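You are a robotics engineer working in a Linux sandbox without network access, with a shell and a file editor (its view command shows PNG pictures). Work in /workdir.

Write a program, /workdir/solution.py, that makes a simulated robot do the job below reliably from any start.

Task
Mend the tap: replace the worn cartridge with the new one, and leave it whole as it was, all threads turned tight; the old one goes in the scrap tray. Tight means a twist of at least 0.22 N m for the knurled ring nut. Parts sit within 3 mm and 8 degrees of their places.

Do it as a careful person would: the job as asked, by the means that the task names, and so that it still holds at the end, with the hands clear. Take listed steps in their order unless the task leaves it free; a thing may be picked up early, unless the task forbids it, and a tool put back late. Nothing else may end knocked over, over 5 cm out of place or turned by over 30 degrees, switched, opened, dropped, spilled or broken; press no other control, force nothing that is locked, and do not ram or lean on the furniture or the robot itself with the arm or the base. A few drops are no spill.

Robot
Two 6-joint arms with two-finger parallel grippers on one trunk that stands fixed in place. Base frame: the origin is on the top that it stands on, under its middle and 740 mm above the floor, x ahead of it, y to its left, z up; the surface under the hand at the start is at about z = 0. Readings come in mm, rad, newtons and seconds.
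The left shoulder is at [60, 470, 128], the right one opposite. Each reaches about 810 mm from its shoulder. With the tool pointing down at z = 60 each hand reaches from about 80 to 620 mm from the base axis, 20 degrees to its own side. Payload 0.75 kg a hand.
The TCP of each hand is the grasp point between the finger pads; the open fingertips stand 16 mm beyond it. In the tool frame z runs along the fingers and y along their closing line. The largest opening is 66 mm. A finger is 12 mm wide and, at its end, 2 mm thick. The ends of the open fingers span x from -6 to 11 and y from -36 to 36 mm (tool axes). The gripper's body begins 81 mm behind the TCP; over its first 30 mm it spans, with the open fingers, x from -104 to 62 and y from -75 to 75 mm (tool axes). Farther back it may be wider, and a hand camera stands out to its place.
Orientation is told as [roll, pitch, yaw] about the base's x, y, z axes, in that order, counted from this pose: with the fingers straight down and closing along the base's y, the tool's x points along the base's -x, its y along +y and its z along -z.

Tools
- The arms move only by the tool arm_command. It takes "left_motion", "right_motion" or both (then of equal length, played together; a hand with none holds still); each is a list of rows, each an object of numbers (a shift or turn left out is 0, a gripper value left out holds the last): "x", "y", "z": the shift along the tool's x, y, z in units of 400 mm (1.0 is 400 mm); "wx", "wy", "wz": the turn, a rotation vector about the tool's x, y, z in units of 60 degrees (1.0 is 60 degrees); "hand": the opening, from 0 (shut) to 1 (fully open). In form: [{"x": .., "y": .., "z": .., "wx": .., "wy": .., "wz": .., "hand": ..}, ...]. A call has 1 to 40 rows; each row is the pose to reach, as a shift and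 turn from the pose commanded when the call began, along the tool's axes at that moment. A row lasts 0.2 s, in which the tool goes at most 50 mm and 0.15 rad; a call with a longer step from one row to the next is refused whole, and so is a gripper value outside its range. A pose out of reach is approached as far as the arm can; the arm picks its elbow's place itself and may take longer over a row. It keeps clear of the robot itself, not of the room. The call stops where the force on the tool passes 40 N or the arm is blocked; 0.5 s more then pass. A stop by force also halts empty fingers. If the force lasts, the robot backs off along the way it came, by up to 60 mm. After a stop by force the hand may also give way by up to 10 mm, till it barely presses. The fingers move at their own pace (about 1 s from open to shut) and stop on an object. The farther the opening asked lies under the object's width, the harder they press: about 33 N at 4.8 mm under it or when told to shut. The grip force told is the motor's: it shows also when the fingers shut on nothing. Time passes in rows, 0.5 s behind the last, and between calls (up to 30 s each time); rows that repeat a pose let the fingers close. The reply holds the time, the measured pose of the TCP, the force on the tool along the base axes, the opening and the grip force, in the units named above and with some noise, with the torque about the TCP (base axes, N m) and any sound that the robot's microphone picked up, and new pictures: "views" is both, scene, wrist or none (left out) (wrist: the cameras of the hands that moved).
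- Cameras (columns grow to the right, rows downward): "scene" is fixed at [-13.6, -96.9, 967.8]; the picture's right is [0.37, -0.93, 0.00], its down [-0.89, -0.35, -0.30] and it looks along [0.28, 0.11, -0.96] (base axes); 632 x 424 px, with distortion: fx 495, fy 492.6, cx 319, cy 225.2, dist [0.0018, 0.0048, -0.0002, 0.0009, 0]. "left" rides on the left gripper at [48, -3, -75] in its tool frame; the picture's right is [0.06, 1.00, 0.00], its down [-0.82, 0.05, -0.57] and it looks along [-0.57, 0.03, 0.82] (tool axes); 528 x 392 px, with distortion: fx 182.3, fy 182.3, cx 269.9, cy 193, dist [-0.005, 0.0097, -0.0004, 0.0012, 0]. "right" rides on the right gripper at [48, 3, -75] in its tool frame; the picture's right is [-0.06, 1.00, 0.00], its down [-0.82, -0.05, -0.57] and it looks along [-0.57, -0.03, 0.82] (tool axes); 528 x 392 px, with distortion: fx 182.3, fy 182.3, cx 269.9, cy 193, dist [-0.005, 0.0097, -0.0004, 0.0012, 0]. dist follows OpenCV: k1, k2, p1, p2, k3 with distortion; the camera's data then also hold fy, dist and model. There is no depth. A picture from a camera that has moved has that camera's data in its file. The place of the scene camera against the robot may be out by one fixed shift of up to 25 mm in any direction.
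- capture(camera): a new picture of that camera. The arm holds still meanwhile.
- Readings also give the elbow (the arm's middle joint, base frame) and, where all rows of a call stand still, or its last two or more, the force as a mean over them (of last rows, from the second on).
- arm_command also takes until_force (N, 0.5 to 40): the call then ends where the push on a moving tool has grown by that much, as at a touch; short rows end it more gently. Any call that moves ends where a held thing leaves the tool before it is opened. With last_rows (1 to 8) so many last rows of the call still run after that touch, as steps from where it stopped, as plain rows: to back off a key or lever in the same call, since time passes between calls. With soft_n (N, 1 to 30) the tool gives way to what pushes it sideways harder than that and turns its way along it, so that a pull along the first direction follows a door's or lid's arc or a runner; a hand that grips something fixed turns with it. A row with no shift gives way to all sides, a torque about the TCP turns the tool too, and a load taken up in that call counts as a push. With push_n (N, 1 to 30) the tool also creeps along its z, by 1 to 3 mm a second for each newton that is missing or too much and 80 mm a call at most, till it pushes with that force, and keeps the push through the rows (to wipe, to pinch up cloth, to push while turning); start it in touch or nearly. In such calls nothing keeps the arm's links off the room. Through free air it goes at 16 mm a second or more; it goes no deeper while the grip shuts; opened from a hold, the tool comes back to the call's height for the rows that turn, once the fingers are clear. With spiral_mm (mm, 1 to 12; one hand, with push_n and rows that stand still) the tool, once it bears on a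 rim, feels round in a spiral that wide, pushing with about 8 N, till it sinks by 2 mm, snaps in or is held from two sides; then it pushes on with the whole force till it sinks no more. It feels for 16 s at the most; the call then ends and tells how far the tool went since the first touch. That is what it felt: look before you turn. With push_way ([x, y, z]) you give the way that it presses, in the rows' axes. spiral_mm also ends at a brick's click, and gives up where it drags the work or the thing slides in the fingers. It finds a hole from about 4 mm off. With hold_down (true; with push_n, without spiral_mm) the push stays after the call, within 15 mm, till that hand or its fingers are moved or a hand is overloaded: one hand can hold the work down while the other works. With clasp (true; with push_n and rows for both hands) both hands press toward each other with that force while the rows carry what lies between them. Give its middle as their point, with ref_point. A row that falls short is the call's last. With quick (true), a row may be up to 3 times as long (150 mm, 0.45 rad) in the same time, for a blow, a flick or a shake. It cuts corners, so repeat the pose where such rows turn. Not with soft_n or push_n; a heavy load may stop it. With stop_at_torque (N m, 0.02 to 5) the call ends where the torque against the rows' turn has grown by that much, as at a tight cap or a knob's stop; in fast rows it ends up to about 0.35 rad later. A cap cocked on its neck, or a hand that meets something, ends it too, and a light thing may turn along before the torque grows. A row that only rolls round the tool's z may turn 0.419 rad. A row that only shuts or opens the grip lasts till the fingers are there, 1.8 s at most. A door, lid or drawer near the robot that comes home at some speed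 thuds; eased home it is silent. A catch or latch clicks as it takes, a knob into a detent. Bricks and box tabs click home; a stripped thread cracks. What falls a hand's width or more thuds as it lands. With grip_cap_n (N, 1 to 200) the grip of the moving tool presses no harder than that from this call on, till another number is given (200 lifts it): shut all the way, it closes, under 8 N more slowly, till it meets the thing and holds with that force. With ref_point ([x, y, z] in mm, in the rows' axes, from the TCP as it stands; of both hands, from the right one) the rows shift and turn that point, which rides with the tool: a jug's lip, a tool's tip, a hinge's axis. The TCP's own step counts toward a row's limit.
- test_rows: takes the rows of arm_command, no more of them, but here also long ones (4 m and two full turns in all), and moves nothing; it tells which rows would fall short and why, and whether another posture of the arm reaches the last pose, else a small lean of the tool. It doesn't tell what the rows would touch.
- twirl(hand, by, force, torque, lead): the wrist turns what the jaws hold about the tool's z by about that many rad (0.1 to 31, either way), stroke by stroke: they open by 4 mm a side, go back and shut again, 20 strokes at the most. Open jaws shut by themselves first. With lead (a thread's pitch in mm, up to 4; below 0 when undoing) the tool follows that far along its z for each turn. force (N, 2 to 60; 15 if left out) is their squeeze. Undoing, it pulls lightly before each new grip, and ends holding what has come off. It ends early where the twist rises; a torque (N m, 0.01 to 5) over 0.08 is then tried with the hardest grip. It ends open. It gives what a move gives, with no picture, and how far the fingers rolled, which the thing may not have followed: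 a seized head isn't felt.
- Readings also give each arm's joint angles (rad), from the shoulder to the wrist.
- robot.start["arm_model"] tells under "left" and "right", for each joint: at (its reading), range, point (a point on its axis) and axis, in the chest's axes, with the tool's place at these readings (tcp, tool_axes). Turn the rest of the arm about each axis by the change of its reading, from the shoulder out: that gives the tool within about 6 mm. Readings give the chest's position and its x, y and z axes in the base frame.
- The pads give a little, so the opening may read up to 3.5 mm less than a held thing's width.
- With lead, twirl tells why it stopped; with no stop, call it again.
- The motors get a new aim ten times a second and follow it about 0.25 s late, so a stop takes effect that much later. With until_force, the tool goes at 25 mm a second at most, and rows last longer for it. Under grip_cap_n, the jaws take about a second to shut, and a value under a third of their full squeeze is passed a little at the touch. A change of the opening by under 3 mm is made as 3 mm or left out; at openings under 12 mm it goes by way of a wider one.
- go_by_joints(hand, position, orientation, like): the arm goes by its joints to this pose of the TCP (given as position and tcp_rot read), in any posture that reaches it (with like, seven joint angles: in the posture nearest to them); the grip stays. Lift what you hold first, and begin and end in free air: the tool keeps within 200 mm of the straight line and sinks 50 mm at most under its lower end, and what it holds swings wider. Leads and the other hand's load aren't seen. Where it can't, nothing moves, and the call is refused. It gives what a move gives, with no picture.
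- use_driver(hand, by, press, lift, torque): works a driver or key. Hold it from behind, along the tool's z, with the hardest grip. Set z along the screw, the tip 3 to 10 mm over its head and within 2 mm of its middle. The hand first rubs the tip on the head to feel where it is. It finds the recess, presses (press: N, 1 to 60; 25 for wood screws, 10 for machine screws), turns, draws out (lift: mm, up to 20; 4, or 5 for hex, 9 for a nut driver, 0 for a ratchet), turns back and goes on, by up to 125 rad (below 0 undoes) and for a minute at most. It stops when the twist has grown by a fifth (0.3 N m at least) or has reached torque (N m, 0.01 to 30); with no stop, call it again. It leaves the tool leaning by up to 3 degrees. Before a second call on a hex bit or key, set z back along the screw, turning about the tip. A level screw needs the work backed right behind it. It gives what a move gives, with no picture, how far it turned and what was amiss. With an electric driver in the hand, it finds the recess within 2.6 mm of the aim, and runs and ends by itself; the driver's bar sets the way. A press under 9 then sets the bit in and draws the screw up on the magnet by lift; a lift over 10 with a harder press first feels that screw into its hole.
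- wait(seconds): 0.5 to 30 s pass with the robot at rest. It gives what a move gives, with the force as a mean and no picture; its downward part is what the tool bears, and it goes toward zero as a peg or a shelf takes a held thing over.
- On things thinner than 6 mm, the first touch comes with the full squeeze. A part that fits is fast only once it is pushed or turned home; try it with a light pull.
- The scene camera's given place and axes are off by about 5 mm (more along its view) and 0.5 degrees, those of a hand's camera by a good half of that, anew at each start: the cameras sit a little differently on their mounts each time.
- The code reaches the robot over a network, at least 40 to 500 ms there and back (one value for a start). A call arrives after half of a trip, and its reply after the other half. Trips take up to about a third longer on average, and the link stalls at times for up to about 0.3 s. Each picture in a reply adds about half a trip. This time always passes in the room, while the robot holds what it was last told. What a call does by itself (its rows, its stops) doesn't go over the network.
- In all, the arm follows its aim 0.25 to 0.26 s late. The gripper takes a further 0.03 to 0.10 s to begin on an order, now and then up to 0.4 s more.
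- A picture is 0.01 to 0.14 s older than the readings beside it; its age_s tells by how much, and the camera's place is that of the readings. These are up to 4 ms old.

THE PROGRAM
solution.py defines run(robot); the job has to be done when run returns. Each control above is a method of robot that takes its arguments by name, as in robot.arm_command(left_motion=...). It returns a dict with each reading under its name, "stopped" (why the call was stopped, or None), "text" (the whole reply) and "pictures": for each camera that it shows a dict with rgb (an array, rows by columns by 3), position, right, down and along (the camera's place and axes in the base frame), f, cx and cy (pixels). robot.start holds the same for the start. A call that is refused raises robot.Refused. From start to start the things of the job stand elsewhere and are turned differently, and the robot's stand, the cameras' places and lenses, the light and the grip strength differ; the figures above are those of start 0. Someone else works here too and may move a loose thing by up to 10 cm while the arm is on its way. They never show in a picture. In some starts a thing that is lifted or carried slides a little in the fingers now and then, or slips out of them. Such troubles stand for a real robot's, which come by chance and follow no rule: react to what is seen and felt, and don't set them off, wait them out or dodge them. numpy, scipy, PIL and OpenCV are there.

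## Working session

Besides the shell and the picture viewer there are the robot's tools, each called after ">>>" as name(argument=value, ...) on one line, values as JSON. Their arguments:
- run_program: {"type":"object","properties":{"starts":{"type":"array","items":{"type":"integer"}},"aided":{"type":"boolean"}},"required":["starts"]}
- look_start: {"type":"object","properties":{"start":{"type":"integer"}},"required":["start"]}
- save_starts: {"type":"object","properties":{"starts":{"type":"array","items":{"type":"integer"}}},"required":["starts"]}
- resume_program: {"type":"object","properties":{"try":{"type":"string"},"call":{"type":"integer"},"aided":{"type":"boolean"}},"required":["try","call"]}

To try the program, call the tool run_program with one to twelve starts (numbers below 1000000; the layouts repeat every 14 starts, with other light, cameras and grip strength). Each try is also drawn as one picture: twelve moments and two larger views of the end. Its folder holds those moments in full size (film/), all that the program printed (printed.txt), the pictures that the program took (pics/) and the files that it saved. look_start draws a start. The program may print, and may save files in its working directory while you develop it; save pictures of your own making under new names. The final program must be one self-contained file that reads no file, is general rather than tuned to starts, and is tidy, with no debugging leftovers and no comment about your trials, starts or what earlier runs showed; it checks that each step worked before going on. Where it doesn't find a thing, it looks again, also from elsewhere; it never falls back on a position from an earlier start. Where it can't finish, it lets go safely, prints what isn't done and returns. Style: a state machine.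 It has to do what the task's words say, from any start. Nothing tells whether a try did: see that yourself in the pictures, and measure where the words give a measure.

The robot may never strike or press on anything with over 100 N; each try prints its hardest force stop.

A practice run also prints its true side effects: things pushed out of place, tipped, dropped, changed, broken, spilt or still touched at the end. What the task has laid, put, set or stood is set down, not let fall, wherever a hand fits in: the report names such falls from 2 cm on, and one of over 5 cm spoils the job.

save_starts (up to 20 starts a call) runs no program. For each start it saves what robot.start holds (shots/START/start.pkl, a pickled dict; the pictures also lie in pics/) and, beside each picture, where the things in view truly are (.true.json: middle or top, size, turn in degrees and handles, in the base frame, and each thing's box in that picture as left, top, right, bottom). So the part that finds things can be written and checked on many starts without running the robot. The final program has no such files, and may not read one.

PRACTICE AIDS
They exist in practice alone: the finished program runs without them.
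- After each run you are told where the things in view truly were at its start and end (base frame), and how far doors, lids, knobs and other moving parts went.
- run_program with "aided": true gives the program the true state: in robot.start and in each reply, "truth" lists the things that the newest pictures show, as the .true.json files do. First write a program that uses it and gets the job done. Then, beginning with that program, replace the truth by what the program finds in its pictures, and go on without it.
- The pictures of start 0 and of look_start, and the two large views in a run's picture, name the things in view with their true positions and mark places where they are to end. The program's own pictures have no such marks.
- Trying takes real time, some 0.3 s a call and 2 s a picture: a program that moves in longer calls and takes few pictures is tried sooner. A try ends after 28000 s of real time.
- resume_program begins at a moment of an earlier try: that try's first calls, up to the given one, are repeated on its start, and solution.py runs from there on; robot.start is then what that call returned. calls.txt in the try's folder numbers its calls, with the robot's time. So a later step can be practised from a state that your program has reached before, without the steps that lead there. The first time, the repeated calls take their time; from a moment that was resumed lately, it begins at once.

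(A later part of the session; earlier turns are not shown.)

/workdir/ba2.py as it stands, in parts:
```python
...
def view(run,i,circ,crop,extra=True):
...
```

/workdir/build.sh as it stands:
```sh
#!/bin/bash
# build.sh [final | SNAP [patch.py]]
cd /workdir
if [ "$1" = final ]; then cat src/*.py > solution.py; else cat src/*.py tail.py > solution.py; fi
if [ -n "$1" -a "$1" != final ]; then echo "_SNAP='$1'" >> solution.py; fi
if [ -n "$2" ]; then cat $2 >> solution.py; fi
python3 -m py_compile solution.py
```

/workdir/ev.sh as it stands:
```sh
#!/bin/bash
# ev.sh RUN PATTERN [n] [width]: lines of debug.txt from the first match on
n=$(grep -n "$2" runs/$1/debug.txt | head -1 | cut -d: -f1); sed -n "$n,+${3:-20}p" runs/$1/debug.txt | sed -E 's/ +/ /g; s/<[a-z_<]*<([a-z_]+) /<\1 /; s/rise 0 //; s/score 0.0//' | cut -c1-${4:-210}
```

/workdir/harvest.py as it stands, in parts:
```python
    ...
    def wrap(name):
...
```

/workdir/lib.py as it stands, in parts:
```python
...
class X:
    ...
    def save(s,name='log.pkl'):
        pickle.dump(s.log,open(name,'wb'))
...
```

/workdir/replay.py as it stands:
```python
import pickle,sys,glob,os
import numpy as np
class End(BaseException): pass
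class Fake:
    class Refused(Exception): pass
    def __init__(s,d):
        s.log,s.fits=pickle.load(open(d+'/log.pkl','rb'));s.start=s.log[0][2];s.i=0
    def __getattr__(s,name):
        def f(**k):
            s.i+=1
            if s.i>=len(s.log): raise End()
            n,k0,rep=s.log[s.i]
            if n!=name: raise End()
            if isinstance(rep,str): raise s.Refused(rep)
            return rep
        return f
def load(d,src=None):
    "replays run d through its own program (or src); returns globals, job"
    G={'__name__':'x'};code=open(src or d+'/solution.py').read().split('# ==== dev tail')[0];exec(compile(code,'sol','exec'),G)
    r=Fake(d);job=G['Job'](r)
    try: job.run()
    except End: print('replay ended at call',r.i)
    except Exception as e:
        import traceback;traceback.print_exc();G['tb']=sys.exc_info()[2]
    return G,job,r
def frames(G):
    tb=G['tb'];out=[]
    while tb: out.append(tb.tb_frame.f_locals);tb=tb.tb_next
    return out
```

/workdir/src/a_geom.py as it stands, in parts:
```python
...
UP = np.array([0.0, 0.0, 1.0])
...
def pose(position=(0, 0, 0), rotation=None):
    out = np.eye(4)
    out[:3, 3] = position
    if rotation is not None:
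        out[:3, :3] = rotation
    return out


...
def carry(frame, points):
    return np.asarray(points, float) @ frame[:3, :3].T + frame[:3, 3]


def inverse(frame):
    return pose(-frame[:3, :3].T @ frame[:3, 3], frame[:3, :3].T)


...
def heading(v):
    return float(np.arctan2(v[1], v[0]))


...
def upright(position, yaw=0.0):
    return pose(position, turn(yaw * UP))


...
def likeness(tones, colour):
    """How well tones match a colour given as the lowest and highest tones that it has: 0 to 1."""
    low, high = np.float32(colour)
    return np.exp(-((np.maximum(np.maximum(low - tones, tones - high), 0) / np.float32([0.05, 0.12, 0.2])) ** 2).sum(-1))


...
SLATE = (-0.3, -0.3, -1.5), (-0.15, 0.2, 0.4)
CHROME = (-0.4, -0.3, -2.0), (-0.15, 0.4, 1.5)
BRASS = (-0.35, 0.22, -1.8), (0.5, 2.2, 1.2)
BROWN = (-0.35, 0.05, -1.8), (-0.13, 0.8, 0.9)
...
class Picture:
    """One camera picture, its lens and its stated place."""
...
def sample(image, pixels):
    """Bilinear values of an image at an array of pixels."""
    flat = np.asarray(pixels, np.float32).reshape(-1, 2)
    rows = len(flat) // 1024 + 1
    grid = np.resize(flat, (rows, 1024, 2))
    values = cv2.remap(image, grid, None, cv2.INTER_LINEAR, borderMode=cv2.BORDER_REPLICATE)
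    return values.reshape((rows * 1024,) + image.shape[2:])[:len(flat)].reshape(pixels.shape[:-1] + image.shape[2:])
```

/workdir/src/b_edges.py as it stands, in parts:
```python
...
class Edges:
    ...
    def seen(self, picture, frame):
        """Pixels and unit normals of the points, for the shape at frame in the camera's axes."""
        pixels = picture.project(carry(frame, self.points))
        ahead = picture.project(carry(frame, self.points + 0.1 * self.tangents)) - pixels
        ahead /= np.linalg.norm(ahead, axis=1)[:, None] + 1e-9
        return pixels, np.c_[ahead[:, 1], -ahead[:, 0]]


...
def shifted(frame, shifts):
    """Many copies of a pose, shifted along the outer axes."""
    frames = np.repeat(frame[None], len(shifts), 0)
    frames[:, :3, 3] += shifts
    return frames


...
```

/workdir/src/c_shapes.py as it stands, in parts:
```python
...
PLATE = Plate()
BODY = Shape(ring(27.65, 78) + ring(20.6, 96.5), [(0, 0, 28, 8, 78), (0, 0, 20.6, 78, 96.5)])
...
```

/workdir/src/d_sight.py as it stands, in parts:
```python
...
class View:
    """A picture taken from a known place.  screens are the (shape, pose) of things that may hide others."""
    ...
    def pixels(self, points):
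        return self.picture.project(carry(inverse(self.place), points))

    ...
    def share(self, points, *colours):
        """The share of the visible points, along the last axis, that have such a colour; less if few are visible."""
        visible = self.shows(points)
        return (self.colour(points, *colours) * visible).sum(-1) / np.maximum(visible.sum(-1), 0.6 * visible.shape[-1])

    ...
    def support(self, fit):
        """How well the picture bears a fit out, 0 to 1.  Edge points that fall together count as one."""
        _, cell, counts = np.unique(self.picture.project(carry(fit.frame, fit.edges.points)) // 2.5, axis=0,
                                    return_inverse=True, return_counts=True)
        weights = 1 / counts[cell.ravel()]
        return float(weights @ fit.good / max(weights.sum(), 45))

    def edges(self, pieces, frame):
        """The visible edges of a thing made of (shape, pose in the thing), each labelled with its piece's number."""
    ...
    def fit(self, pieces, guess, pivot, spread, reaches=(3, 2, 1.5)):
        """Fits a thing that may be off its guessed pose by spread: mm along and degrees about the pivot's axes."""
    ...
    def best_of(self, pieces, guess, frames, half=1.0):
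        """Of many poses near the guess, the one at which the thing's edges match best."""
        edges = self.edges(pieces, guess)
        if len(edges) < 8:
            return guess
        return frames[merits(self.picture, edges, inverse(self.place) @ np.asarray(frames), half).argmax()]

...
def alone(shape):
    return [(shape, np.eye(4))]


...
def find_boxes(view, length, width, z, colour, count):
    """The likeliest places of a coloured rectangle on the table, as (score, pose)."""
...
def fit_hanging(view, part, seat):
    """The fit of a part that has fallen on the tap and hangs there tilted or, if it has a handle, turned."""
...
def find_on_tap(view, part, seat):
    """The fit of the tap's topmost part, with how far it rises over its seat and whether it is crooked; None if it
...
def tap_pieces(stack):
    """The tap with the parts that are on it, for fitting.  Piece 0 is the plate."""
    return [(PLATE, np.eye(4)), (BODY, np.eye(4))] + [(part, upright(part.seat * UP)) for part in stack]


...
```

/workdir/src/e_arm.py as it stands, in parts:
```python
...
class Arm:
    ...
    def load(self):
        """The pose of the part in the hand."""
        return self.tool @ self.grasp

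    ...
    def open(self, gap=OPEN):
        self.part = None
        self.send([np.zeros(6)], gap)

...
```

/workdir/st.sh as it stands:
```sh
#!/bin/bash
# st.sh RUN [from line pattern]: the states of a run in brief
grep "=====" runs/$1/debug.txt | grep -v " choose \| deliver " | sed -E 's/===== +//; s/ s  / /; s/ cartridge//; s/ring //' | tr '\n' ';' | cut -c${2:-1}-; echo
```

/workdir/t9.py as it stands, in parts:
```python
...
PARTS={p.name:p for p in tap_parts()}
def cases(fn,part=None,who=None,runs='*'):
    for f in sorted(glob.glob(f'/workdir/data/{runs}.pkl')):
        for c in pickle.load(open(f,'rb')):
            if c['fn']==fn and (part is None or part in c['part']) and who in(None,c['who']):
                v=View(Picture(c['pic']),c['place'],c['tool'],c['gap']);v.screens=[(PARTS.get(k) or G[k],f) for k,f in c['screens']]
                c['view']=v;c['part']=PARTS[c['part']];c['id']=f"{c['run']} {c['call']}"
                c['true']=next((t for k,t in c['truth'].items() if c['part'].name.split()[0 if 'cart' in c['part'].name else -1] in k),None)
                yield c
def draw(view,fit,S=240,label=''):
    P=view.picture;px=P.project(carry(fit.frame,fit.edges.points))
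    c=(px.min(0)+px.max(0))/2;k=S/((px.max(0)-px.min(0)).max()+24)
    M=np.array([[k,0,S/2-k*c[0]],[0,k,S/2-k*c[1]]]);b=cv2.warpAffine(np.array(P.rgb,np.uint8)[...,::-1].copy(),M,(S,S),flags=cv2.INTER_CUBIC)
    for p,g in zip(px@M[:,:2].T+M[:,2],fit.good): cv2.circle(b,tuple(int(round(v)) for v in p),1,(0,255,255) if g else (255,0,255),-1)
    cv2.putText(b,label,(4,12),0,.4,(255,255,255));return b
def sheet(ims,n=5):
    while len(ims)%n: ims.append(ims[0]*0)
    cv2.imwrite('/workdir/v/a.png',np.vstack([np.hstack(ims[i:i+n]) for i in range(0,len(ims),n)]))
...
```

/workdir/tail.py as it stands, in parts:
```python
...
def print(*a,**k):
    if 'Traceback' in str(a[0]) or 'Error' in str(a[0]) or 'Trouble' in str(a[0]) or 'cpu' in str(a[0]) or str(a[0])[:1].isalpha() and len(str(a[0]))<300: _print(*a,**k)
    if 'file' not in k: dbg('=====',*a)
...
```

```bash
cd /workdir && ls runs/027_start107/pics/*.png | xargs -n1 basename | tr '\n' ' '; cat mont.py | head -20; python3 - <<'E'
from PIL import Image,ImageDraw
import glob
fs=sorted(glob.glob('runs/027_start107/pics/*.png'))
fs=[f for f in fs if int(f.split('/')[-1][:3])>=120][:9]
W,H=528,392
im=Image.new('RGB',(W*3,H*3))
for k,f in enumerate(fs):
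    a=Image.open(f).convert('RGB').resize((W,H));ImageDraw.Draw(a).text((5,5),f.split('/')[-1],fill='yellow');im.paste(a,(k%3*W,k//3*H))
im.save('v/a.png')
E
```

```text
000_left.png 000_right.png 000_scene.png 004_scene.png 005_left.png 006_right.png 009_left.png 011_left.png 016_left.png 019_left.png 022_left.png 023_left.png 036_left.png 046_left.png 064_left.png 074_left.png 120_left.png 132_left.png 146_left.png 158_left.png 169_right.png 172_right.png 175_right.png 184_right.png 195_right.png 205_right.png 207_right.png 216_right.png import sys,glob
from PIL import Image,ImageDraw
def mont(files,out,cols=3,scale=1.0,crop=None):
    ims=[]
    for f in files:
        im=Image.open(f).convert('RGB') if isinstance(f,str) else Image.fromarray(f)
        if crop: im=im.crop(crop)
        im=im.resize((int(im.width*scale),int(im.height*scale)),Image.LANCZOS)
        if isinstance(f,str): ImageDraw.Draw(im).text((2,2),f.split('/')[-1],fill=(255,255,0))
        ims.append(im)
    w=max(i.width for i in ims);h=max(i.height for i in ims)
    cols=min(cols,len(ims))
    W=Image.new('RGB',(w*cols,h*((len(ims)+cols-1)//cols)))
    for j,im in enumerate(ims): W.paste(im,((j%cols)*w,(j//cols)*h))
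    W.save(out)
if __name__=='__main__':
    cols=int(sys.argv[1]);scale=float(sys.argv[2]);crop=None if sys.argv[3]=='-' else tuple(map(int,sys.argv[3].split(',')))
    mont(sys.argv[4:],'/workdir/v/a.png',cols,scale,crop)
```

View /workdir/v/a.png

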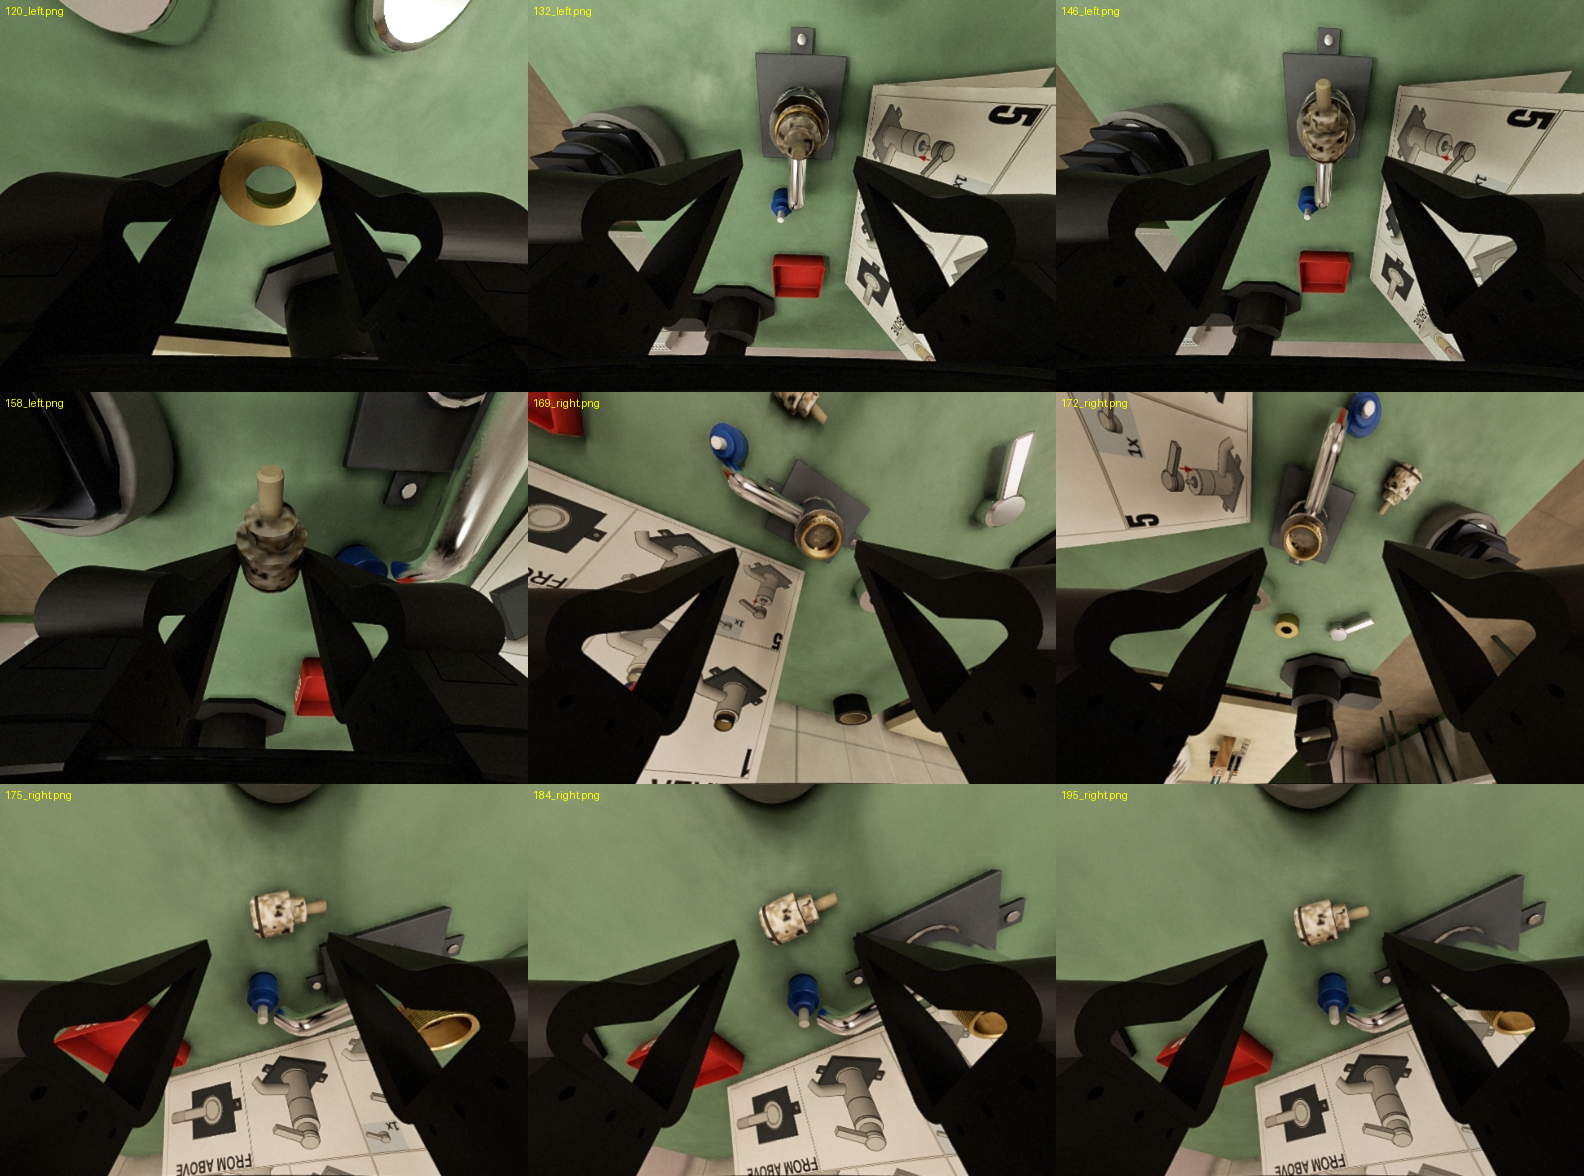

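```bash
cd /workdir && ./build.sh && cat t9.py harvest.py t12.py
```

```text
import sys,pickle
import numpy as np
G={'__name__':'x'};exec(compile(''.join(open(f).read() for f in sorted(__import__('glob').glob('/workdir/src/*.py'))),'sol','exec'),G);globals().update({k:v for k,v in G.items() if k[:2]!='__'})
np.set_printoptions(precision=2,suppress=True,linewidth=200)
def snap(name):
    class U(pickle.Unpickler):
        def persistent_load(s,k): return None if k=='robot' else G[k]
    job,state,n=U(open(f'/workdir/snaps/{name}.pkl','rb')).load()
    for old,new in zip(job.bench.parts,tap_parts()): old.__dict__.update(new.__dict__)
    return job
_snap=snap
def snap(name):
    job=_snap(name);job.bench.__dict__.setdefault('shoulders',[a.chain.shoulder for a in job.arms]);return job
import glob
PARTS={p.name:p for p in tap_parts()}
def cases(fn,part=None,who=None,runs='*'):
    for f in sorted(glob.glob(f'/workdir/data/{runs}.pkl')):
        for c in pickle.load(open(f,'rb')):
            if c['fn']==fn and (part is None or part in c['part']) and who in(None,c['who']):
                v=View(Picture(c['pic']),c['place'],c['tool'],c['gap']);v.screens=[(PARTS.get(k) or G[k],f) for k,f in c['screens']]
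                c['view']=v;c['part']=PARTS[c['part']];c['id']=f"{c['run']} {c['call']}"
                c['true']=next((t for k,t in c['truth'].items() if c['part'].name.split()[0 if 'cart' in c['part'].name else -1] in k),None)
                yield c
def draw(view,fit,S=240,label=''):
    P=view.picture;px=P.project(carry(fit.frame,fit.edges.points))
    c=(px.min(0)+px.max(0))/2;k=S/((px.max(0)-px.min(0)).max()+24)
    M=np.array([[k,0,S/2-k*c[0]],[0,k,S/2-k*c[1]]]);b=cv2.warpAffine(np.array(P.rgb,np.uint8)[...,::-1].copy(),M,(S,S),flags=cv2.INTER_CUBIC)
    for p,g in zip(px@M[:,:2].T+M[:,2],fit.good): cv2.circle(b,tuple(int(round(v)) for v in p),1,(0,255,255) if g else (255,0,255),-1)
    cv2.putText(b,label,(4,12),0,.4,(255,255,255));return b
def sheet(ims,n=5):
    while len(ims)%n: ims.append(ims[0]*0)
    cv2.imwrite('/workdir/v/a.png',np.vstack([np.hstack(ims[i:i+n]) for i in range(0,len(ims),n)]))
def refind(c):
    a=c['args'];v=c['view']
    if a[0].ndim==2: return find_part(v,c['part'],*a)
    cells=np.any([(lambda d:(d>140)&(d<600))(np.linalg.norm(TABLE_CELLS[...,:2]-(60,y),axis=-1)) for y in(470,-470)],0)&cells_near(a[0],a[1])&~cells_near(c['tap'][:3,3],36)
    for x,y,r,top in c['fixtures']:
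        if r==12 and top==40: cells&=(TABLE_CELLS[...,0]<x-10)|(np.abs(TABLE_CELLS[...,1]-y)>12)
        elif r!=12: cells&=~cells_near(np.array([x,y,0]),r+10)
    for s,f in v.screens:
        if isinstance(s,Part) and s is not c['part'] and f[2,3]<40: cells&=~cells_near(carry(f,s.middle),30)
    return find_part(v,c['part'],cells,len(a)>2 and a[2])
"harvest.py RUN..: replays runs, keeps the arguments of the finders with the truth -> data/RUN.pkl"
import sys,os,pickle,io,contextlib
from replay import *
os.makedirs('/workdir/data',exist_ok=True)
for run in sys.argv[1:]:
    d='/workdir/runs/'+run;code=open(d+'/solution.py').read();G={'__name__':'x'}
    os.chdir('/tmp');exec(compile(code,'sol','exec'),G);r=Fake(d);out=[]
    def wrap(name):
        old=G[name]
        def f(view,*a,**k):
            res=old(view,*a,**k);b=G['_JOB'][0].bench
            key=lambda s: getattr(s,'name',None) or next(k for k,v in G.items() if v is s)
            pics=G['_JOB'][0].link.readings['pictures'];pic=[p for p in pics.values() if np.array_equal(np.asarray(p['rgb'],np.float32),view.picture.rgb)]
            if pic: out.append(dict(fn=name,call=G['_N'][0],run=run,pic=pic[0],place=view.place,tool=view.tool,gap=view.gap,screens=[(key(s),f) for s,f in view.screens],
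                part=a[0].name,args=a[1:],pose=res and res.pose,share=res and res.share(),truth={k:dict(v) for k,v in G['_TRUTH'].items()},tap=b.tap,fixtures=list(b.fixtures),stack=[p.name for p in b.stack],who=sys._getframe(1).f_code.co_name))
            return res
        G[name]=f
    for n in('find_part','find_on_tap','find_held'): wrap(n)
    G['open']=lambda *a,**k: open(*a,**k) if 'snaps' in a[0] else io.BytesIO()
    with contextlib.redirect_stdout(io.StringIO()):
        try: G['run'](r)
        except End: pass
    pickle.dump(out,open(f'/workdir/data/{run}.pkl','wb'));print(run,len(out),r.i,len(r.log))
from t9 import *
import time
ims=[]
for c in cases('find_on_tap'):
    t=time.time();f=find_on_tap(c['view'],c['part'],*c['args']);t=time.time()-t
    if t>0.3 or f is None:
        v=c['view'].without(c['part'])
        print(c['id'],c['part'].name,c['who'],'was',c['share'] and round(c['share'],2),'|',f and (f.pose[:3,3],f.pose[:2,2]/DEG,round(f.share(),2),round(f.rise,1),round(v.share(carry(f.pose,c['part'].face),c['part'].colour),2)),round(t,1),c['true'] and (c['true']['centre'],c['true']['tilt']))
        if f: ims.append(draw(c['view'],f,label=c['id']))
sheet(ims[:20])
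```

>>> run_program(starts=[107], aided=true)

```text
start 107: the program ran to its end; ended at 361 s after 159 calls; force stops 0; side effects: none; picture: runs/028_start107/film.png
truly, at the start (base frame, mm): new cartridge middle [194.0, -82.0, 31.0], turned 82.0 degrees; chrome shroud middle [215.0, 50.0, 99.0], turned -90.0 degrees; tap lever middle [215.0, 18.0, 137.0], turned -90.0 degrees; scrap tray top [225.0, -300.0, 4.0], turned -90.0 degrees; mixer tap leaflet middle [417.0, -116.0, 133.0], turned -84.0 degrees; scrap tray middle [225.0, -300.0, 15.0], turned -90.0 degrees
truly, at the end (base frame, mm): new cartridge middle [194.0, -82.0, 31.0], turned 82.0 degrees; knurled ring nut middle [273.0, 231.0, 14.0], turned -73.0 degrees; chrome shroud middle [142.0, 189.0, 21.0], turned -60.0 degrees; tap lever middle [290.0, -241.0, 13.0], turned -44.0 degrees; worn cartridge middle [216.0, 50.0, 109.0], turned -90.0 degrees; scrap tray top [222.0, -331.0, 4.0], turned -99.0 degrees; scrap tray middle [222.0, -331.0, 15.0], turned -99.0 degrees; mixer tap leaflet middle [417.0, -116.0, 133.0], turned -84.0 degrees
Setback: the lever slipped in the fingers
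Setback: the lever is not where it was
Setback: the ring nut slipped in the fingers
Setback: the fingers did not close on the ring nut
Setback: the fingers did not close on the ring nut
Setback: the fingers did not close on the ring nut
Setback: the fingers did not close on the ring nut
Setback: the fingers did not close on the ring nut
Not done: these are not in their places: worn cartridge, new cartridge, ring nut, shroud, lever.
cpu 39
```

```bash
cd /workdir && ./st.sh 028_start107; ./ev.sh 028_start107 "lift_off lever" 30 230; echo; ./ev.sh 028_start107 "lift_off ring" 50 230
```

```text
0 survey ;36 take_stock ;46 take_off lever;54 lift_off lever;Setback: the lever slipped in the fingers;59 recover lever;63 take_off lever;65 missing lever;Setback: the lever is not where it was;65 recover lever;68 search lever;97 take_off shroud;116 lift_off shroud;128 park shroud;146 unscrew nut;218 lift_off nut;225 park nut;Setback: the nut slipped in the fingers;230 recover nut;234 unscrew nut;Setback: the fingers did not close on the nut;259 recover nut;263 unscrew nut;Setback: the fingers did not close on the nut;282 recover nut;285 unscrew nut;Setback: the fingers did not close on the nut;301 recover nut;305 unscrew nut;Setback: the fingers did not close on the nut;326 recover nut;329 unscrew nut;Setback: the fingers did not close on the nut;Not done: these are not in their places: worn, new cartridge, nut, shroud, lever.;cpu 39;

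===== 54 s lift_off lever
23 56.5 step<lift_off l 6 [ -0.6 1.7 -21.5] 0 | [212.9 48.5 150.9] -92 part@tap [ -0.2 -0.7 132.8] [0.4 0.1] F [ 2.2 -6.1 -3.7] Tz 0.03 gap 41.2 heard: pop
24 58.0 step<lift_off l 3 [ 0.6 1.2 -10.8] 0 | [213.2 49.2 161.4] -92 part@tap [ -0.8 -0.4 143.3] [-0. 0.] F [ 0.6 -1.1 -5.5] Tz -0.04 gap 41.9 
25 59.4 step<lift_off l 2 [-0.8 0.7 -5.8] 0 | [213.4 49.4 163.1] -92 part@tap [ -0.9 -0.1 145. ] [-0.2 -0.1] F [-0.5 0.7 0.7] Tz 0.01 gap 0.0 stopped in row 1 (left hand): the held thing left the tool; the commanded pose is now th
===== Setback: the lever slipped in the fingers
===== 59 s recover lever
26 60.8 go<recover l 3 [ -0. 0.8 -37. ] 0 | [213.1 50.5 189.4] -92 tcp@tap [ -1.3 -0.4 188.7] [-0.3 0. ] F [ 0.3 -0.7 -4.8] Tz 0.03 gap 0.0 
27 62.8 open<recover l 1 [0. 0. 0.] 0 | [212.8 50.5 190.9] -92 tcp@tap [ -1.3 -0.7 190.2] [-0.2 0. ] F [-0.9 1.2 -5.1] Tz -0.03 gap 66.0 
===== 63 s choose lever
===== 63 s take_off lever
28 64.1 go<take_off l 2 [ 0.1 0.5 12.7] 0 | [213.7 48.2 188.3] -91 tcp@tap [ 1. 0.1 187.6] [0.5 0.2] F [ 2.3 -5.7 4.1] Tz -0.02 gap 66.0 
29 65.2 look<take_off l 1 [0. 0. 0.] 0 | [213.6 48.4 188. ] -91 tcp@tap [ 0.8 -0. 187.3] [0.5 0.2] F [ 1.6 -5.5 2.9] Tz -0.02 gap 66.0 
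 sight_tap [] [213.4 49. 1.2] lean [-0. 0.] yaw -90.0 share [0.99, 0.2, 0.9] 114 
 find_on_tap ['lever'] None
===== 65 s missing lever
===== Setback: the lever is not where it was
===== 65 s recover lever
30 66.9 open<recover l 1 [0. 0. 0.] 0 | [213.6 48.5 187.8] -91 tcp@tap [ 0.5 0.3 186.6] [0.4 0.1] F [ 2.2 -4.3 2.8] Tz -0.01 gap 66.0 
31 68.3 go<recover l 3 [ -1.1 1.2 -35. ] 0 | [213.2 48.1 220. ] -91 tcp@tap [ 1. -0.1 218.8] [0.7 0.2] F [-1.8 7.2 -4.4] Tz -0.02 gap 66.0 
===== 68 s choose lever
===== 68 s search lever
32 70.2 go<search l 5 [ 2.2 -0. 22.8] -21 | [214.7 49.4 204.7] -70 tcp@tap [ -0.4 1.4 203.5] [-0.3 -0. ] F [ 0.8 -2.6 3.2] Tz 0.02 gap 66.0 
33 71.3 look<search l 1 [0. 0. 0.] 0 | [214.7 49.4 204.3] -70 tcp@tap [ -0.4 1.4 203.1] [-0.4 -0.1] F [ 0.8 -1.7 2.8] Tz -0.01 gap 66.0 
 find_part ['lever'] [ 266.4 -226.7 -4.8] lean [-0.1 0.7] yaw -44.5 share [0.73] 169 score 0.75
34 81.7 go<search l 9 [268. 98.3 -95. ] 20 | [219.2 333.6 299. ] -90 F [ 3. -2.7 3.5] Tz -0.02 gap 66.0 
35 85.2 go<search r 13 [-344.3 10. 96.9] 59 | [206.5 12.7 209.6] 34 F [ -4. -13.7 -4.5] Tz -0.01 gap 66.0 
36 86.2 look<search r 1 [0. 0. 0.] 0 | [206.5 12.9 209.8] 34 F [ -3.8 -13.2 -5.2] Tz 0.0 gap 66.0 
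37 90.4 go<search r 13 [ 9.9 -4.7 -21.1] -80 | [200. 11.9 213.1] 114 F [2.4 9.7 1.3] Tz 0.02 gap 66.0 
38 91.6 look<search r 1 [0. 0. 0.] 0 | [200. 11.9 213.5] 114 F [ 1.7 6.8 -1.3] Tz -0.02 gap 66.0 
39 95.6 go<search r 12 [245.5 26.8 113.1] -11 | [ 268. -228.6 110.6] 124 F [ 5.7 5.4 -1. ] Tz 0.03 gap 66.0 
40 96.6 look<search r 1 [0. 0. 0.] 0 | [ 267.8 -228.8 110.5] 124 F [4.7 6.8 0. ] Tz 0.03 gap 66.0 

===== 218 s lift_off ring nut
95 219.1 step<lift_off l 3 [ -0.3 -0.6 -11.5] 0 | [216.1 50.4 130.1] 85 part@tap [ 2. 0.3 110.2] [-0.5 -0.1] F [ 0.2 -0.8 -6.4] Tz 0.02 gap 48.5 
96 220.7 step<lift_off l 4 [ -0.7 -0.4 -12. ] 0 | [216.5 51.9 142.5] 85 part@tap [ 0.4 0.8 122.5] [ 0.1 -0.2] F [ 0.1 -2.4 -4.8] Tz -0.02 gap 48.5 
97 222.4 step<lift_off l 4 [ 0.6 -0.1 -12.8] 0 | [216.4 50.2 153.9] 85 part@tap [ 2.3 0.7 133.9] [-0.5 -0.2] F [ 0.6 -0.8 -6.4] Tz 0.03 gap 48.5 
98 223.8 step<lift_off l 3 [ -1.2 -0.4 -11.4] 0 | [215.6 51.8 164.5] 85 part@tap [ 0.6 -0.2 144.5] [-0.2 -0.1] F [ 1. -1.2 -6.1] Tz 0.01 gap 48.5 
99 225.1 step<lift_off l 2 [-0.8 -0.7 -7. ] 0 | [215.4 52.7 172.3] 85 part@tap [ -0.4 -0.3 152.3] [0. 0.] F [ 0.6 -1.6 -6.1] Tz 0.02 gap 48.5 
===== 225 s deliver ring nut
===== 225 s park ring nut
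100 230.2 go<park l 18 [-150.8 -26.3 138.8] 1 | [250.2 162.6 42.9] 85 F [ 1.3 -1.8 0.8] Tz 0.01 gap 0.0 stopped in row 17 (left hand): the held thing left the tool; the commanded pose is now the measured one stopped in row 17 (lef
===== Setback: the ring nut slipped in the fingers
===== 230 s recover ring nut
101 231.9 go<recover l 4 [ 1.3 -2.6 -35.8] 0 | [249.5 162.9 71.4] 84 F [-0.6 -1.4 -4.7] Tz 0.01 gap 0.0 
102 233.8 open<recover l 1 [0. 0. 0.] 0 | [249.9 162.5 73.2] 84 F [ 2. -2.4 -3.2] Tz 0.04 gap 66.0 
===== 234 s choose ring nut
===== 234 s unscrew ring nut
103 238.5 go<unscrew l 18 [ 52.3 7.7 -86.7] 79 | [235.2 113.4 165.2] 6 F [-3.4 7.5 -3.8] Tz 0.01 gap 66.0 
104 242.8 go<unscrew l 17 [ 23.6 -60.5 -7.6] 97 | [216.9 51.6 171.7] -91 tcp@tap [ -0.4 1.3 171. ] [-0.3 0.2] F [-3.9 9. -3.9] Tz -0.02 gap 66.0 
105 243.8 look<unscrew l 1 [0. 0. 0.] 0 | [216.9 51.5 171.8] -91 tcp@tap [ -0.3 1.3 171.1] [-0.3 0.2] F [-2.1 6.3 -2.5] Tz 0.0 gap 66.0 
 sight_tap [] [216. 50.8 0.8] lean [-0. 0.1] yaw -89.7 share [0.98, 0.95, 0.69] 178 
 find_on_tap ['ring nut'] [213.9 55.5 88.2] lean [19. -6.7] yaw -90.6 share [0.66] 104 rise 1.44 
 sight_tap [] [215.9 50.8 0.7] lean [-0. 0.1] yaw -89.8 share [0.98, 0.95, 0.73, 0.47] 283 
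 find_on_tap ['ring nut'] [215.6 48.1 79.9] lean [ 1.5 23.7] yaw -84.9 share [0.72] 60 rise -6.88 
106 251.9 go<unscrew l 18 [ 0.9 -1.6 4.6] 122 | [215.9 52.5 168.7] 146 tcp@tap [ -1.4 -0. 168. ] [-0.5 -0.3] F [-0.4 1.8 0.2] Tz 0.02 gap 66.0 
107 253.2 go<unscrew l 2 [-0.6 -0.3 -0. ] 10 | [215.7 51.3 168.7] 135 tcp@tap [ -0.3 -0.2 168. ] [-0.3 -0.1] F [ 2. -2.7 1.9] Tz 0.0 gap 66.0 
108 254.6 go<unscrew l 3 [-0.1 -0.9 40.7] -1 | [216.2 52. 131.4] 136 tcp@tap [ -1.1 0.2 130.7] [ 1. -0.1] F [ 0.3 -1.6 3.7] Tz -0.01 gap 66.0 
109 256.1 go<unscrew l 3 [-0.7 1.5 25.6] 0 | [215.5 51.8 105.8] 136 tcp@tap [ -0.9 -0.5 105.1] [0.8 0. ] F [ 0.7 -1.4 3.8] Tz 0.01 gap 66.0 
110 257.2 step<unscrew l 1 [ 0.9 -0.4 7. ] 0 | [215.9 50.5 99.4] 136 tcp@tap [ 0.4 -0. 98.6] [0.8 0. ] F [ 1.1 -1.7 3.7] Tz 0.04 gap 66.0 
111 259.2 close_on<unscrew l 1 [0. 0. 0.] 0 | [216.2 51.1 97.4] 136 tcp@tap [-0.2 0.3 96.7] [0.6 0.1] F [ 0.3 -2.1 5.9] Tz 0.06 gap 40.9 
===== Setback: the fingers did not close on the ring nut
===== 259 s recover ring nut
112 261.5 open<recover l 1 [0. 0. 0.] 0 | [216.2 51.1 97.4] 136 tcp@tap [-0.2 0.3 96.7] [0.6 0.1] F [-0.7 -1.6 -0.5] Tz 0.0 gap 66.0 
113 263.0 go<recover l 3 [ 3. -0. -43.2] 0 | [216.2 50.8 125.2] 136 tcp@tap [ 0.1 0.2 124.5] [ 0.4 -0. ] F [ 0.4 -1.3 -4.6] Tz -0.01 gap 66.0 
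===== 263 s choose ring nut
===== 263 s unscrew ring nut
114 267.5 go<unscrew l 18 [ 0.3 -0.2 -45.2] -108 | [216.9 51.3 170.9] -116 tcp@tap [ -0.2 1. 170.2] [ 0.4 -0.3] F [ 0.3 -1.7 -4. ] Tz 0.03 gap 66.0 
115 269.1 go<unscrew l 4 [-0.8 -0.7 -4.9] -24 | [215.9 50.8 178.3] -92 tcp@tap [ 0.2 -0. 177.6] [0.2 0.1] F [-0.7 0.3 -4.9] Tz -0.05 gap 66.0 
116 270.1 look<unscrew l 1 [0. 0. 0.] 0 | [215.9 50.7 178.7] -92 tcp@tap [ 0.3 -0. 178. ] [0.3 0.1] F [ 0.5 1.1 -4. ] Tz 0.0 gap 66.0 
 sight_tap [] [215.9 50.7 0.9] lean [0. 0.1] yaw -89.7 share [0.97, 0.9, 0.76] 179 
 find_on_tap ['ring nut'] [215.7 55.4 96.3] lean [10.6 8.2] yaw -89.2 share [0.69] 102 rise 9.47 
117 273.4 go<unscrew l 3 [19.2 12.6 15.4] 1 | [228.7 66.4 165.7] -91 tcp@tap [-15.3 12.8 164.8] [ 8.1 -10.7] F [ 5.4 -10.2 0.8] Tz -0.05 gap 66.0 
118 274.9 go<unscrew l 3 [-0.7 -0.8 31.4] 0 | [225.1 63.2 146. ] -92 tcp@tap [-12.2 9.2 145.2] [ 8.4 -11. ] F [ 1.1 -1.6 4. ] Tz -0.07 gap 66.0 
119 276.4 go<unscrew l 3 [ 0.3 0.7 25.2] 0 | [220.8 59.7 122.5] -92 tcp@tap [ -8.7 4.9 121.6] [ 7.9 -10.6] F [ 0.7 -0.9 3.5] Tz -0.06 gap 66.0 
120 277.6 step<unscrew l 1 [-1.1 -1.2 8. ] 0 | [218.2 57.2 115.4] -92 tcp@tap [ -6.3 2.3 114.5] [ 7.9 -10.5] F [ 0.2 -1.2 3.7] Tz -0.03 gap 66.0 
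121 278.7 step<unscrew l 1 [ 0.3 0.8 -7. ] 0 | [218. 57.2 115.2] -92 tcp@tap [ -6.3 2.1 114.3] [ 7.9 -10.5] F [ 3.1 -5.5 0.4] Tz 0.09 gap 66.0 
122 279.8 step<unscrew l 1 [ 1. 0.9 -1.6] 0 | [219.5 58.4 115. ] -92 tcp@tap [ -7.5 3.6 114.1] [ 7.8 -10.5] F [ 0. -2.3 -1.1] Tz 0.07 gap 66.0 
123 281.5 close_on<unscrew l 1 [0. 0. 0.] 0 | [219.6 58.4 115.9] -92 tcp@tap [ -7.5 3.6 115. ] [ 7.8 -10.5] F [ 0.6 -3.2 0.3] Tz 0.0 gap 34.0 
===== Setback: the fingers did not close on the ring nut
===== 282 s recover ring nut
124 283.4 open<recover l 1 [0. 0. 0.] 0 | [219.6 58.4 115.9] -92 tcp@tap [ -7.5 3.6 115. ] [ 7.8 -10.5] F [ 0.1 0. -0.4] Tz 0.06 gap 65.7 
125 284.8 go<recover l 3 [ -2. 2.6 -34.9] 0 | [226.4 62.7 141.8] -91 tcp@tap [-11.7 10.5 140.9] [ 7.7 -10.7] F [-0.5 -2.3 -5.1] Tz 0.07 gap 65.7 
===== 285 s choose ring nut
```

View /workdir/runs/028_start107/film.png

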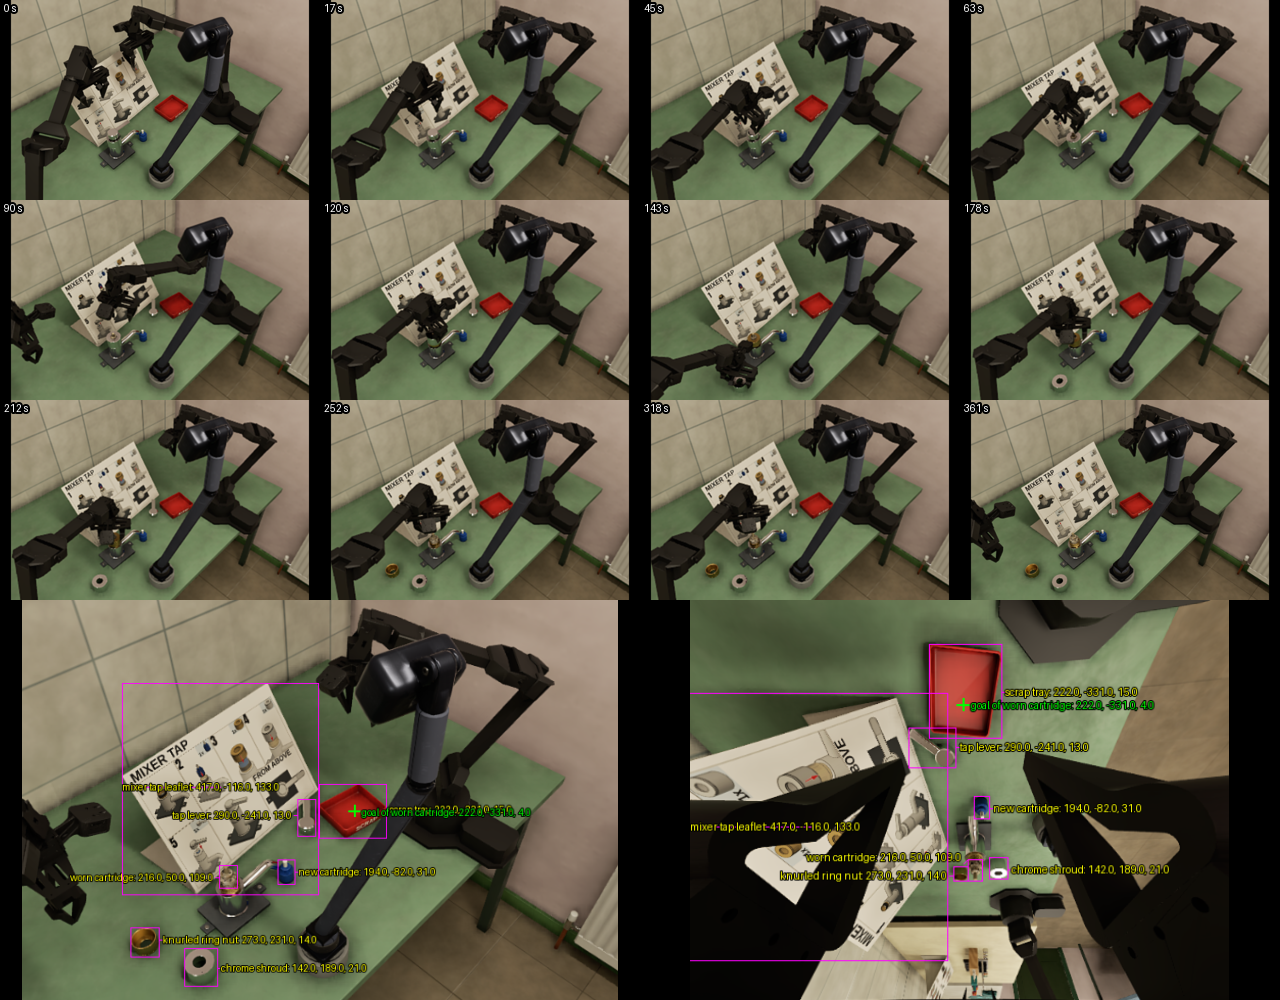

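```bash
cd /workdir && python3 harvest.py 028_start107 && ls data && cat > t16.py <<'E'
from t9 import *
import json
from PIL import Image
def tensor(P,s=1.0):
    gy,gx=np.gradient(P.smooth,axis=(0,1))
    return cv2.GaussianBlur(np.dstack([(gx*gx).sum(-1),(gx*gy).sum(-1),(gy*gy).sum(-1)]),(0,0),s)
def align(view,fit,s=1.0):
    px,n=fit.edges.seen(view.picture,fit.frame);J=sample(tensor(view.picture,s),px)
    return (J[:,0]*n[:,0]**2+2*J[:,1]*n[:,0]*n[:,1]+J[:,2]*n[:,1]**2)/(J[:,0]+J[:,2]+1e-6)
def sup(view,fit,th,s=1.0):
    f=copy.copy(fit);f.good=fit.good&(align(view,fit,s)>th);return view.support(f)
def filepic(run,name):
    d=json.load(open(f'/workdir/runs/{run}/pics/{name}.json'));d['rgb']=np.array(Image.open(f'/workdir/runs/{run}/pics/{name}.png').convert('RGB'));return Picture(d)
if __name__=='__main__':
    rows={}
    for c in cases('find_on_tap'):
        f=find_on_tap(c['view'],c['part'],*c['args'])
        if f is None: continue
        v=c['view'];r=[f.share(),sup(v,f,.8),sup(v,f,.9),sup(v,f,.95)]
        if f.crooked or c['run'].startswith('028') and c['call']>100: print(c['id'],c['part'].name,f.crooked,np.array(r),c['true'] and (c['true']['centre'],c['true']['tilt']))
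        else: rows.setdefault(c['part'].name,[]).append(r)
    for k,r in rows.items(): r=np.array(r);print(k,len(r),'min',r.min(0),'p10',np.percentile(r,10,axis=0),'med',np.median(r,0))
    P=filepic('027_start107','146_left');v=View(P,P.place);w=PARTS['worn cartridge']
    for n in('132_left','146_left'):
        P=filepic('027_start107',n);v=View(P,P.place)
        box=find_boxes(v,120,100,8,SLATE,1)[0][1];best=None
        for q in range(4):
            g=box@upright((0,0,0),q*np.pi/2)
            for dx in (-10,0,10):
                t=v.fit(tap_pieces([])[:1],pose((dx,0,0))@g,g,[8,8,15,2,2,6],(8,5,3,2));t=v.fit(tap_pieces([]),t.pose,t.pose,[4,4,8,3,3,2],(6,4,3,2,1.5))
                if abs(wrap(heading(t.pose[:3,0])+np.pi/2))<.5 and (best is None or t.good.sum()>best.good.sum()): best=t
        print(n,best.pose[:3,3],best.share(0),best.share(1));tap=best.pose;v.screens=[(PLATE,tap),(BODY,tap)];seat=tap@upright(78*UP)
        guess=v.best_of(alone(w),seat,shifted(seat,np.arange(-2,22,1.0)[:,None]*UP));a=v.fit(alone(w),guess,guess,[0.4,0.4,3,0.5,0.5,8]);b=fit_hanging(v,w,seat)
        for f in(a,b): print('  ',(inverse(seat)@f.pose)[:3,3],(inverse(seat)@f.pose)[:3,2],np.array([f.share(),sup(v,f,.8),sup(v,f,.9),sup(v,f,.95)]))
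    sheet([draw(v,a,400),draw(v,b,400)],2)
E
OMP_NUM_THREADS=1 python3 t16.py
```

```text
028_start107 18 159 160
020_start0.pkl
020_start4.pkl
023_start3.pkl
023_start5.pkl
023_start6.pkl
024_start6.pkl
025_start1.pkl
025_start10.pkl
025_start2.pkl
025_start5.pkl
025_start7.pkl
025_start8.pkl
026_start6.pkl
028_start107.pkl
020_start0 313 shroud True [0.93 0.77 0.68 0.58] ([213.0, 35.0, 123.0], 36)
025_start10 37 shroud True [0.82 0.73 0.61 0.5 ] ([215.0, -50.0, 99.0], 0)
025_start7 111 ring nut True [0.87 0.79 0.64 0.51] ([216.0, -48.0, 110.0], 11)
028_start107 105 ring nut True [0.66 0.42 0.31 0.2 ] ([273.0, 231.0, 14.0], 180)
028_start107 105 ring nut True [0.72 0.65 0.42 0.21] ([273.0, 231.0, 14.0], 180)
028_start107 116 ring nut True [0.69 0.41 0.32 0.18] ([273.0, 231.0, 14.0], 180)
028_start107 127 ring nut True [0.71 0.53 0.37 0.26] ([273.0, 231.0, 14.0], 180)
028_start107 138 ring nut True [0.7  0.54 0.45 0.3 ] ([273.0, 231.0, 14.0], 180)
028_start107 149 ring nut True [0.71 0.59 0.45 0.25] ([273.0, 231.0, 14.0], 180)
lever 64 min [0.67 0.6  0.49 0.41] p10 [0.74 0.7  0.6  0.48] med [0.87 0.79 0.69 0.57]
shroud 39 min [0.68 0.54 0.46 0.33] p10 [0.75 0.62 0.53 0.38] med [0.83 0.72 0.6  0.43]
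ring nut 51 min [0.69 0.59 0.47 0.29] p10 [0.76 0.64 0.53 0.34] med [0.8  0.7  0.59 0.39]
worn cartridge 29 min [0.52 0.18 0.09 0.01] p10 [0.54 0.29 0.12 0.03] med [0.65 0.37 0.18 0.08]
new cartridge 19 min [0.7  0.55 0.47 0.34] p10 [0.71 0.58 0.51 0.36] med [0.81 0.68 0.6  0.4 ]
132_left [221.66  47.89  -7.02] 0.990909090909091 0.7692307692307693
   [-0.24 -0.01 -1.63] [-0.    0.01  1.  ] [0.64 0.37 0.13 0.01]
   [-2.02 -1.09  1.65] [0.01 0.03 1.  ] [0.77 0.43 0.23 0.11]
146_left [222.05  47.97  -6.48] 0.9818181818181818 0.6853932584269663
   [-0.05 -0.28  1.03] [ 0. -0.  1.] [0.62 0.25 0.15 0.08]
   [10.57 -5.4  12.14] [-0.47  0.16  0.87] [0.7  0.25 0.16 0.08]
```

View /workdir/v/a.png

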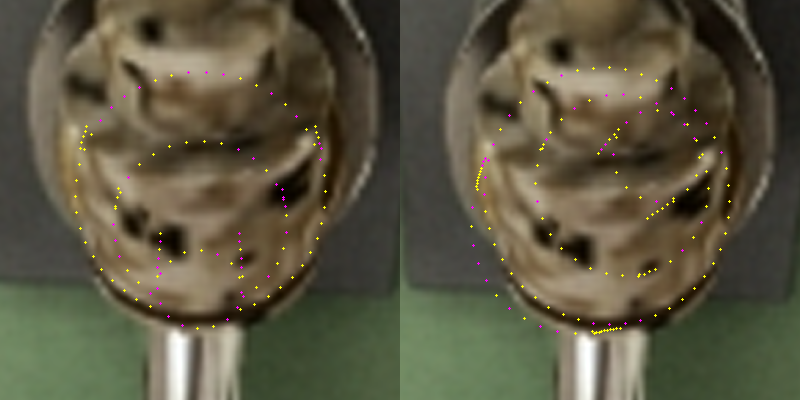

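```bash
cd /workdir && cat > t17.py <<'E'
from t16 import *
ims=[]
def add(P,c,S=60):
    x,y=int(c[0]),int(c[1]);cr=lambda a:cv2.resize(np.ascontiguousarray(a[max(y-S,0):y+S,max(x-S,0):x+S]),(180,180),interpolation=cv2.INTER_LINEAR)
    t=cv2.GaussianBlur(P.tones,(0,0),1.0)
    g=np.clip((t[...,0]+0.45)/0.6,0,1);w=np.clip((t[...,1]+0.3)/1.3,0,1)
    cm=lambda a:cv2.applyColorMap(np.uint8(a*255),cv2.COLORMAP_TURBO)
    ims.extend([cr(np.uint8(P.rgb[...,::-1])),cr(cm(g)),cr(cm(w)),cr(np.uint8(np.dstack([likeness(t,CHROME),likeness(t,BRASS),likeness(t,BROWN)])*255))])
for n,c in(('146_left',(268,120)),('132_left',(270,125)),('158_left',(270,140)),('175_right',(285,130))): add(filepic('027_start107',n),c,65)
cs=[c for c in cases('find_on_tap','worn') if c['pose'] is not None][::3][:8]
for c in cs: add(c['view'].picture,c['view'].pixels(carry(c['pose'],30*UP)))
sheet(ims,8)
E
OMP_NUM_THREADS=1 python3 t17.py
```

```text
(no output)
```

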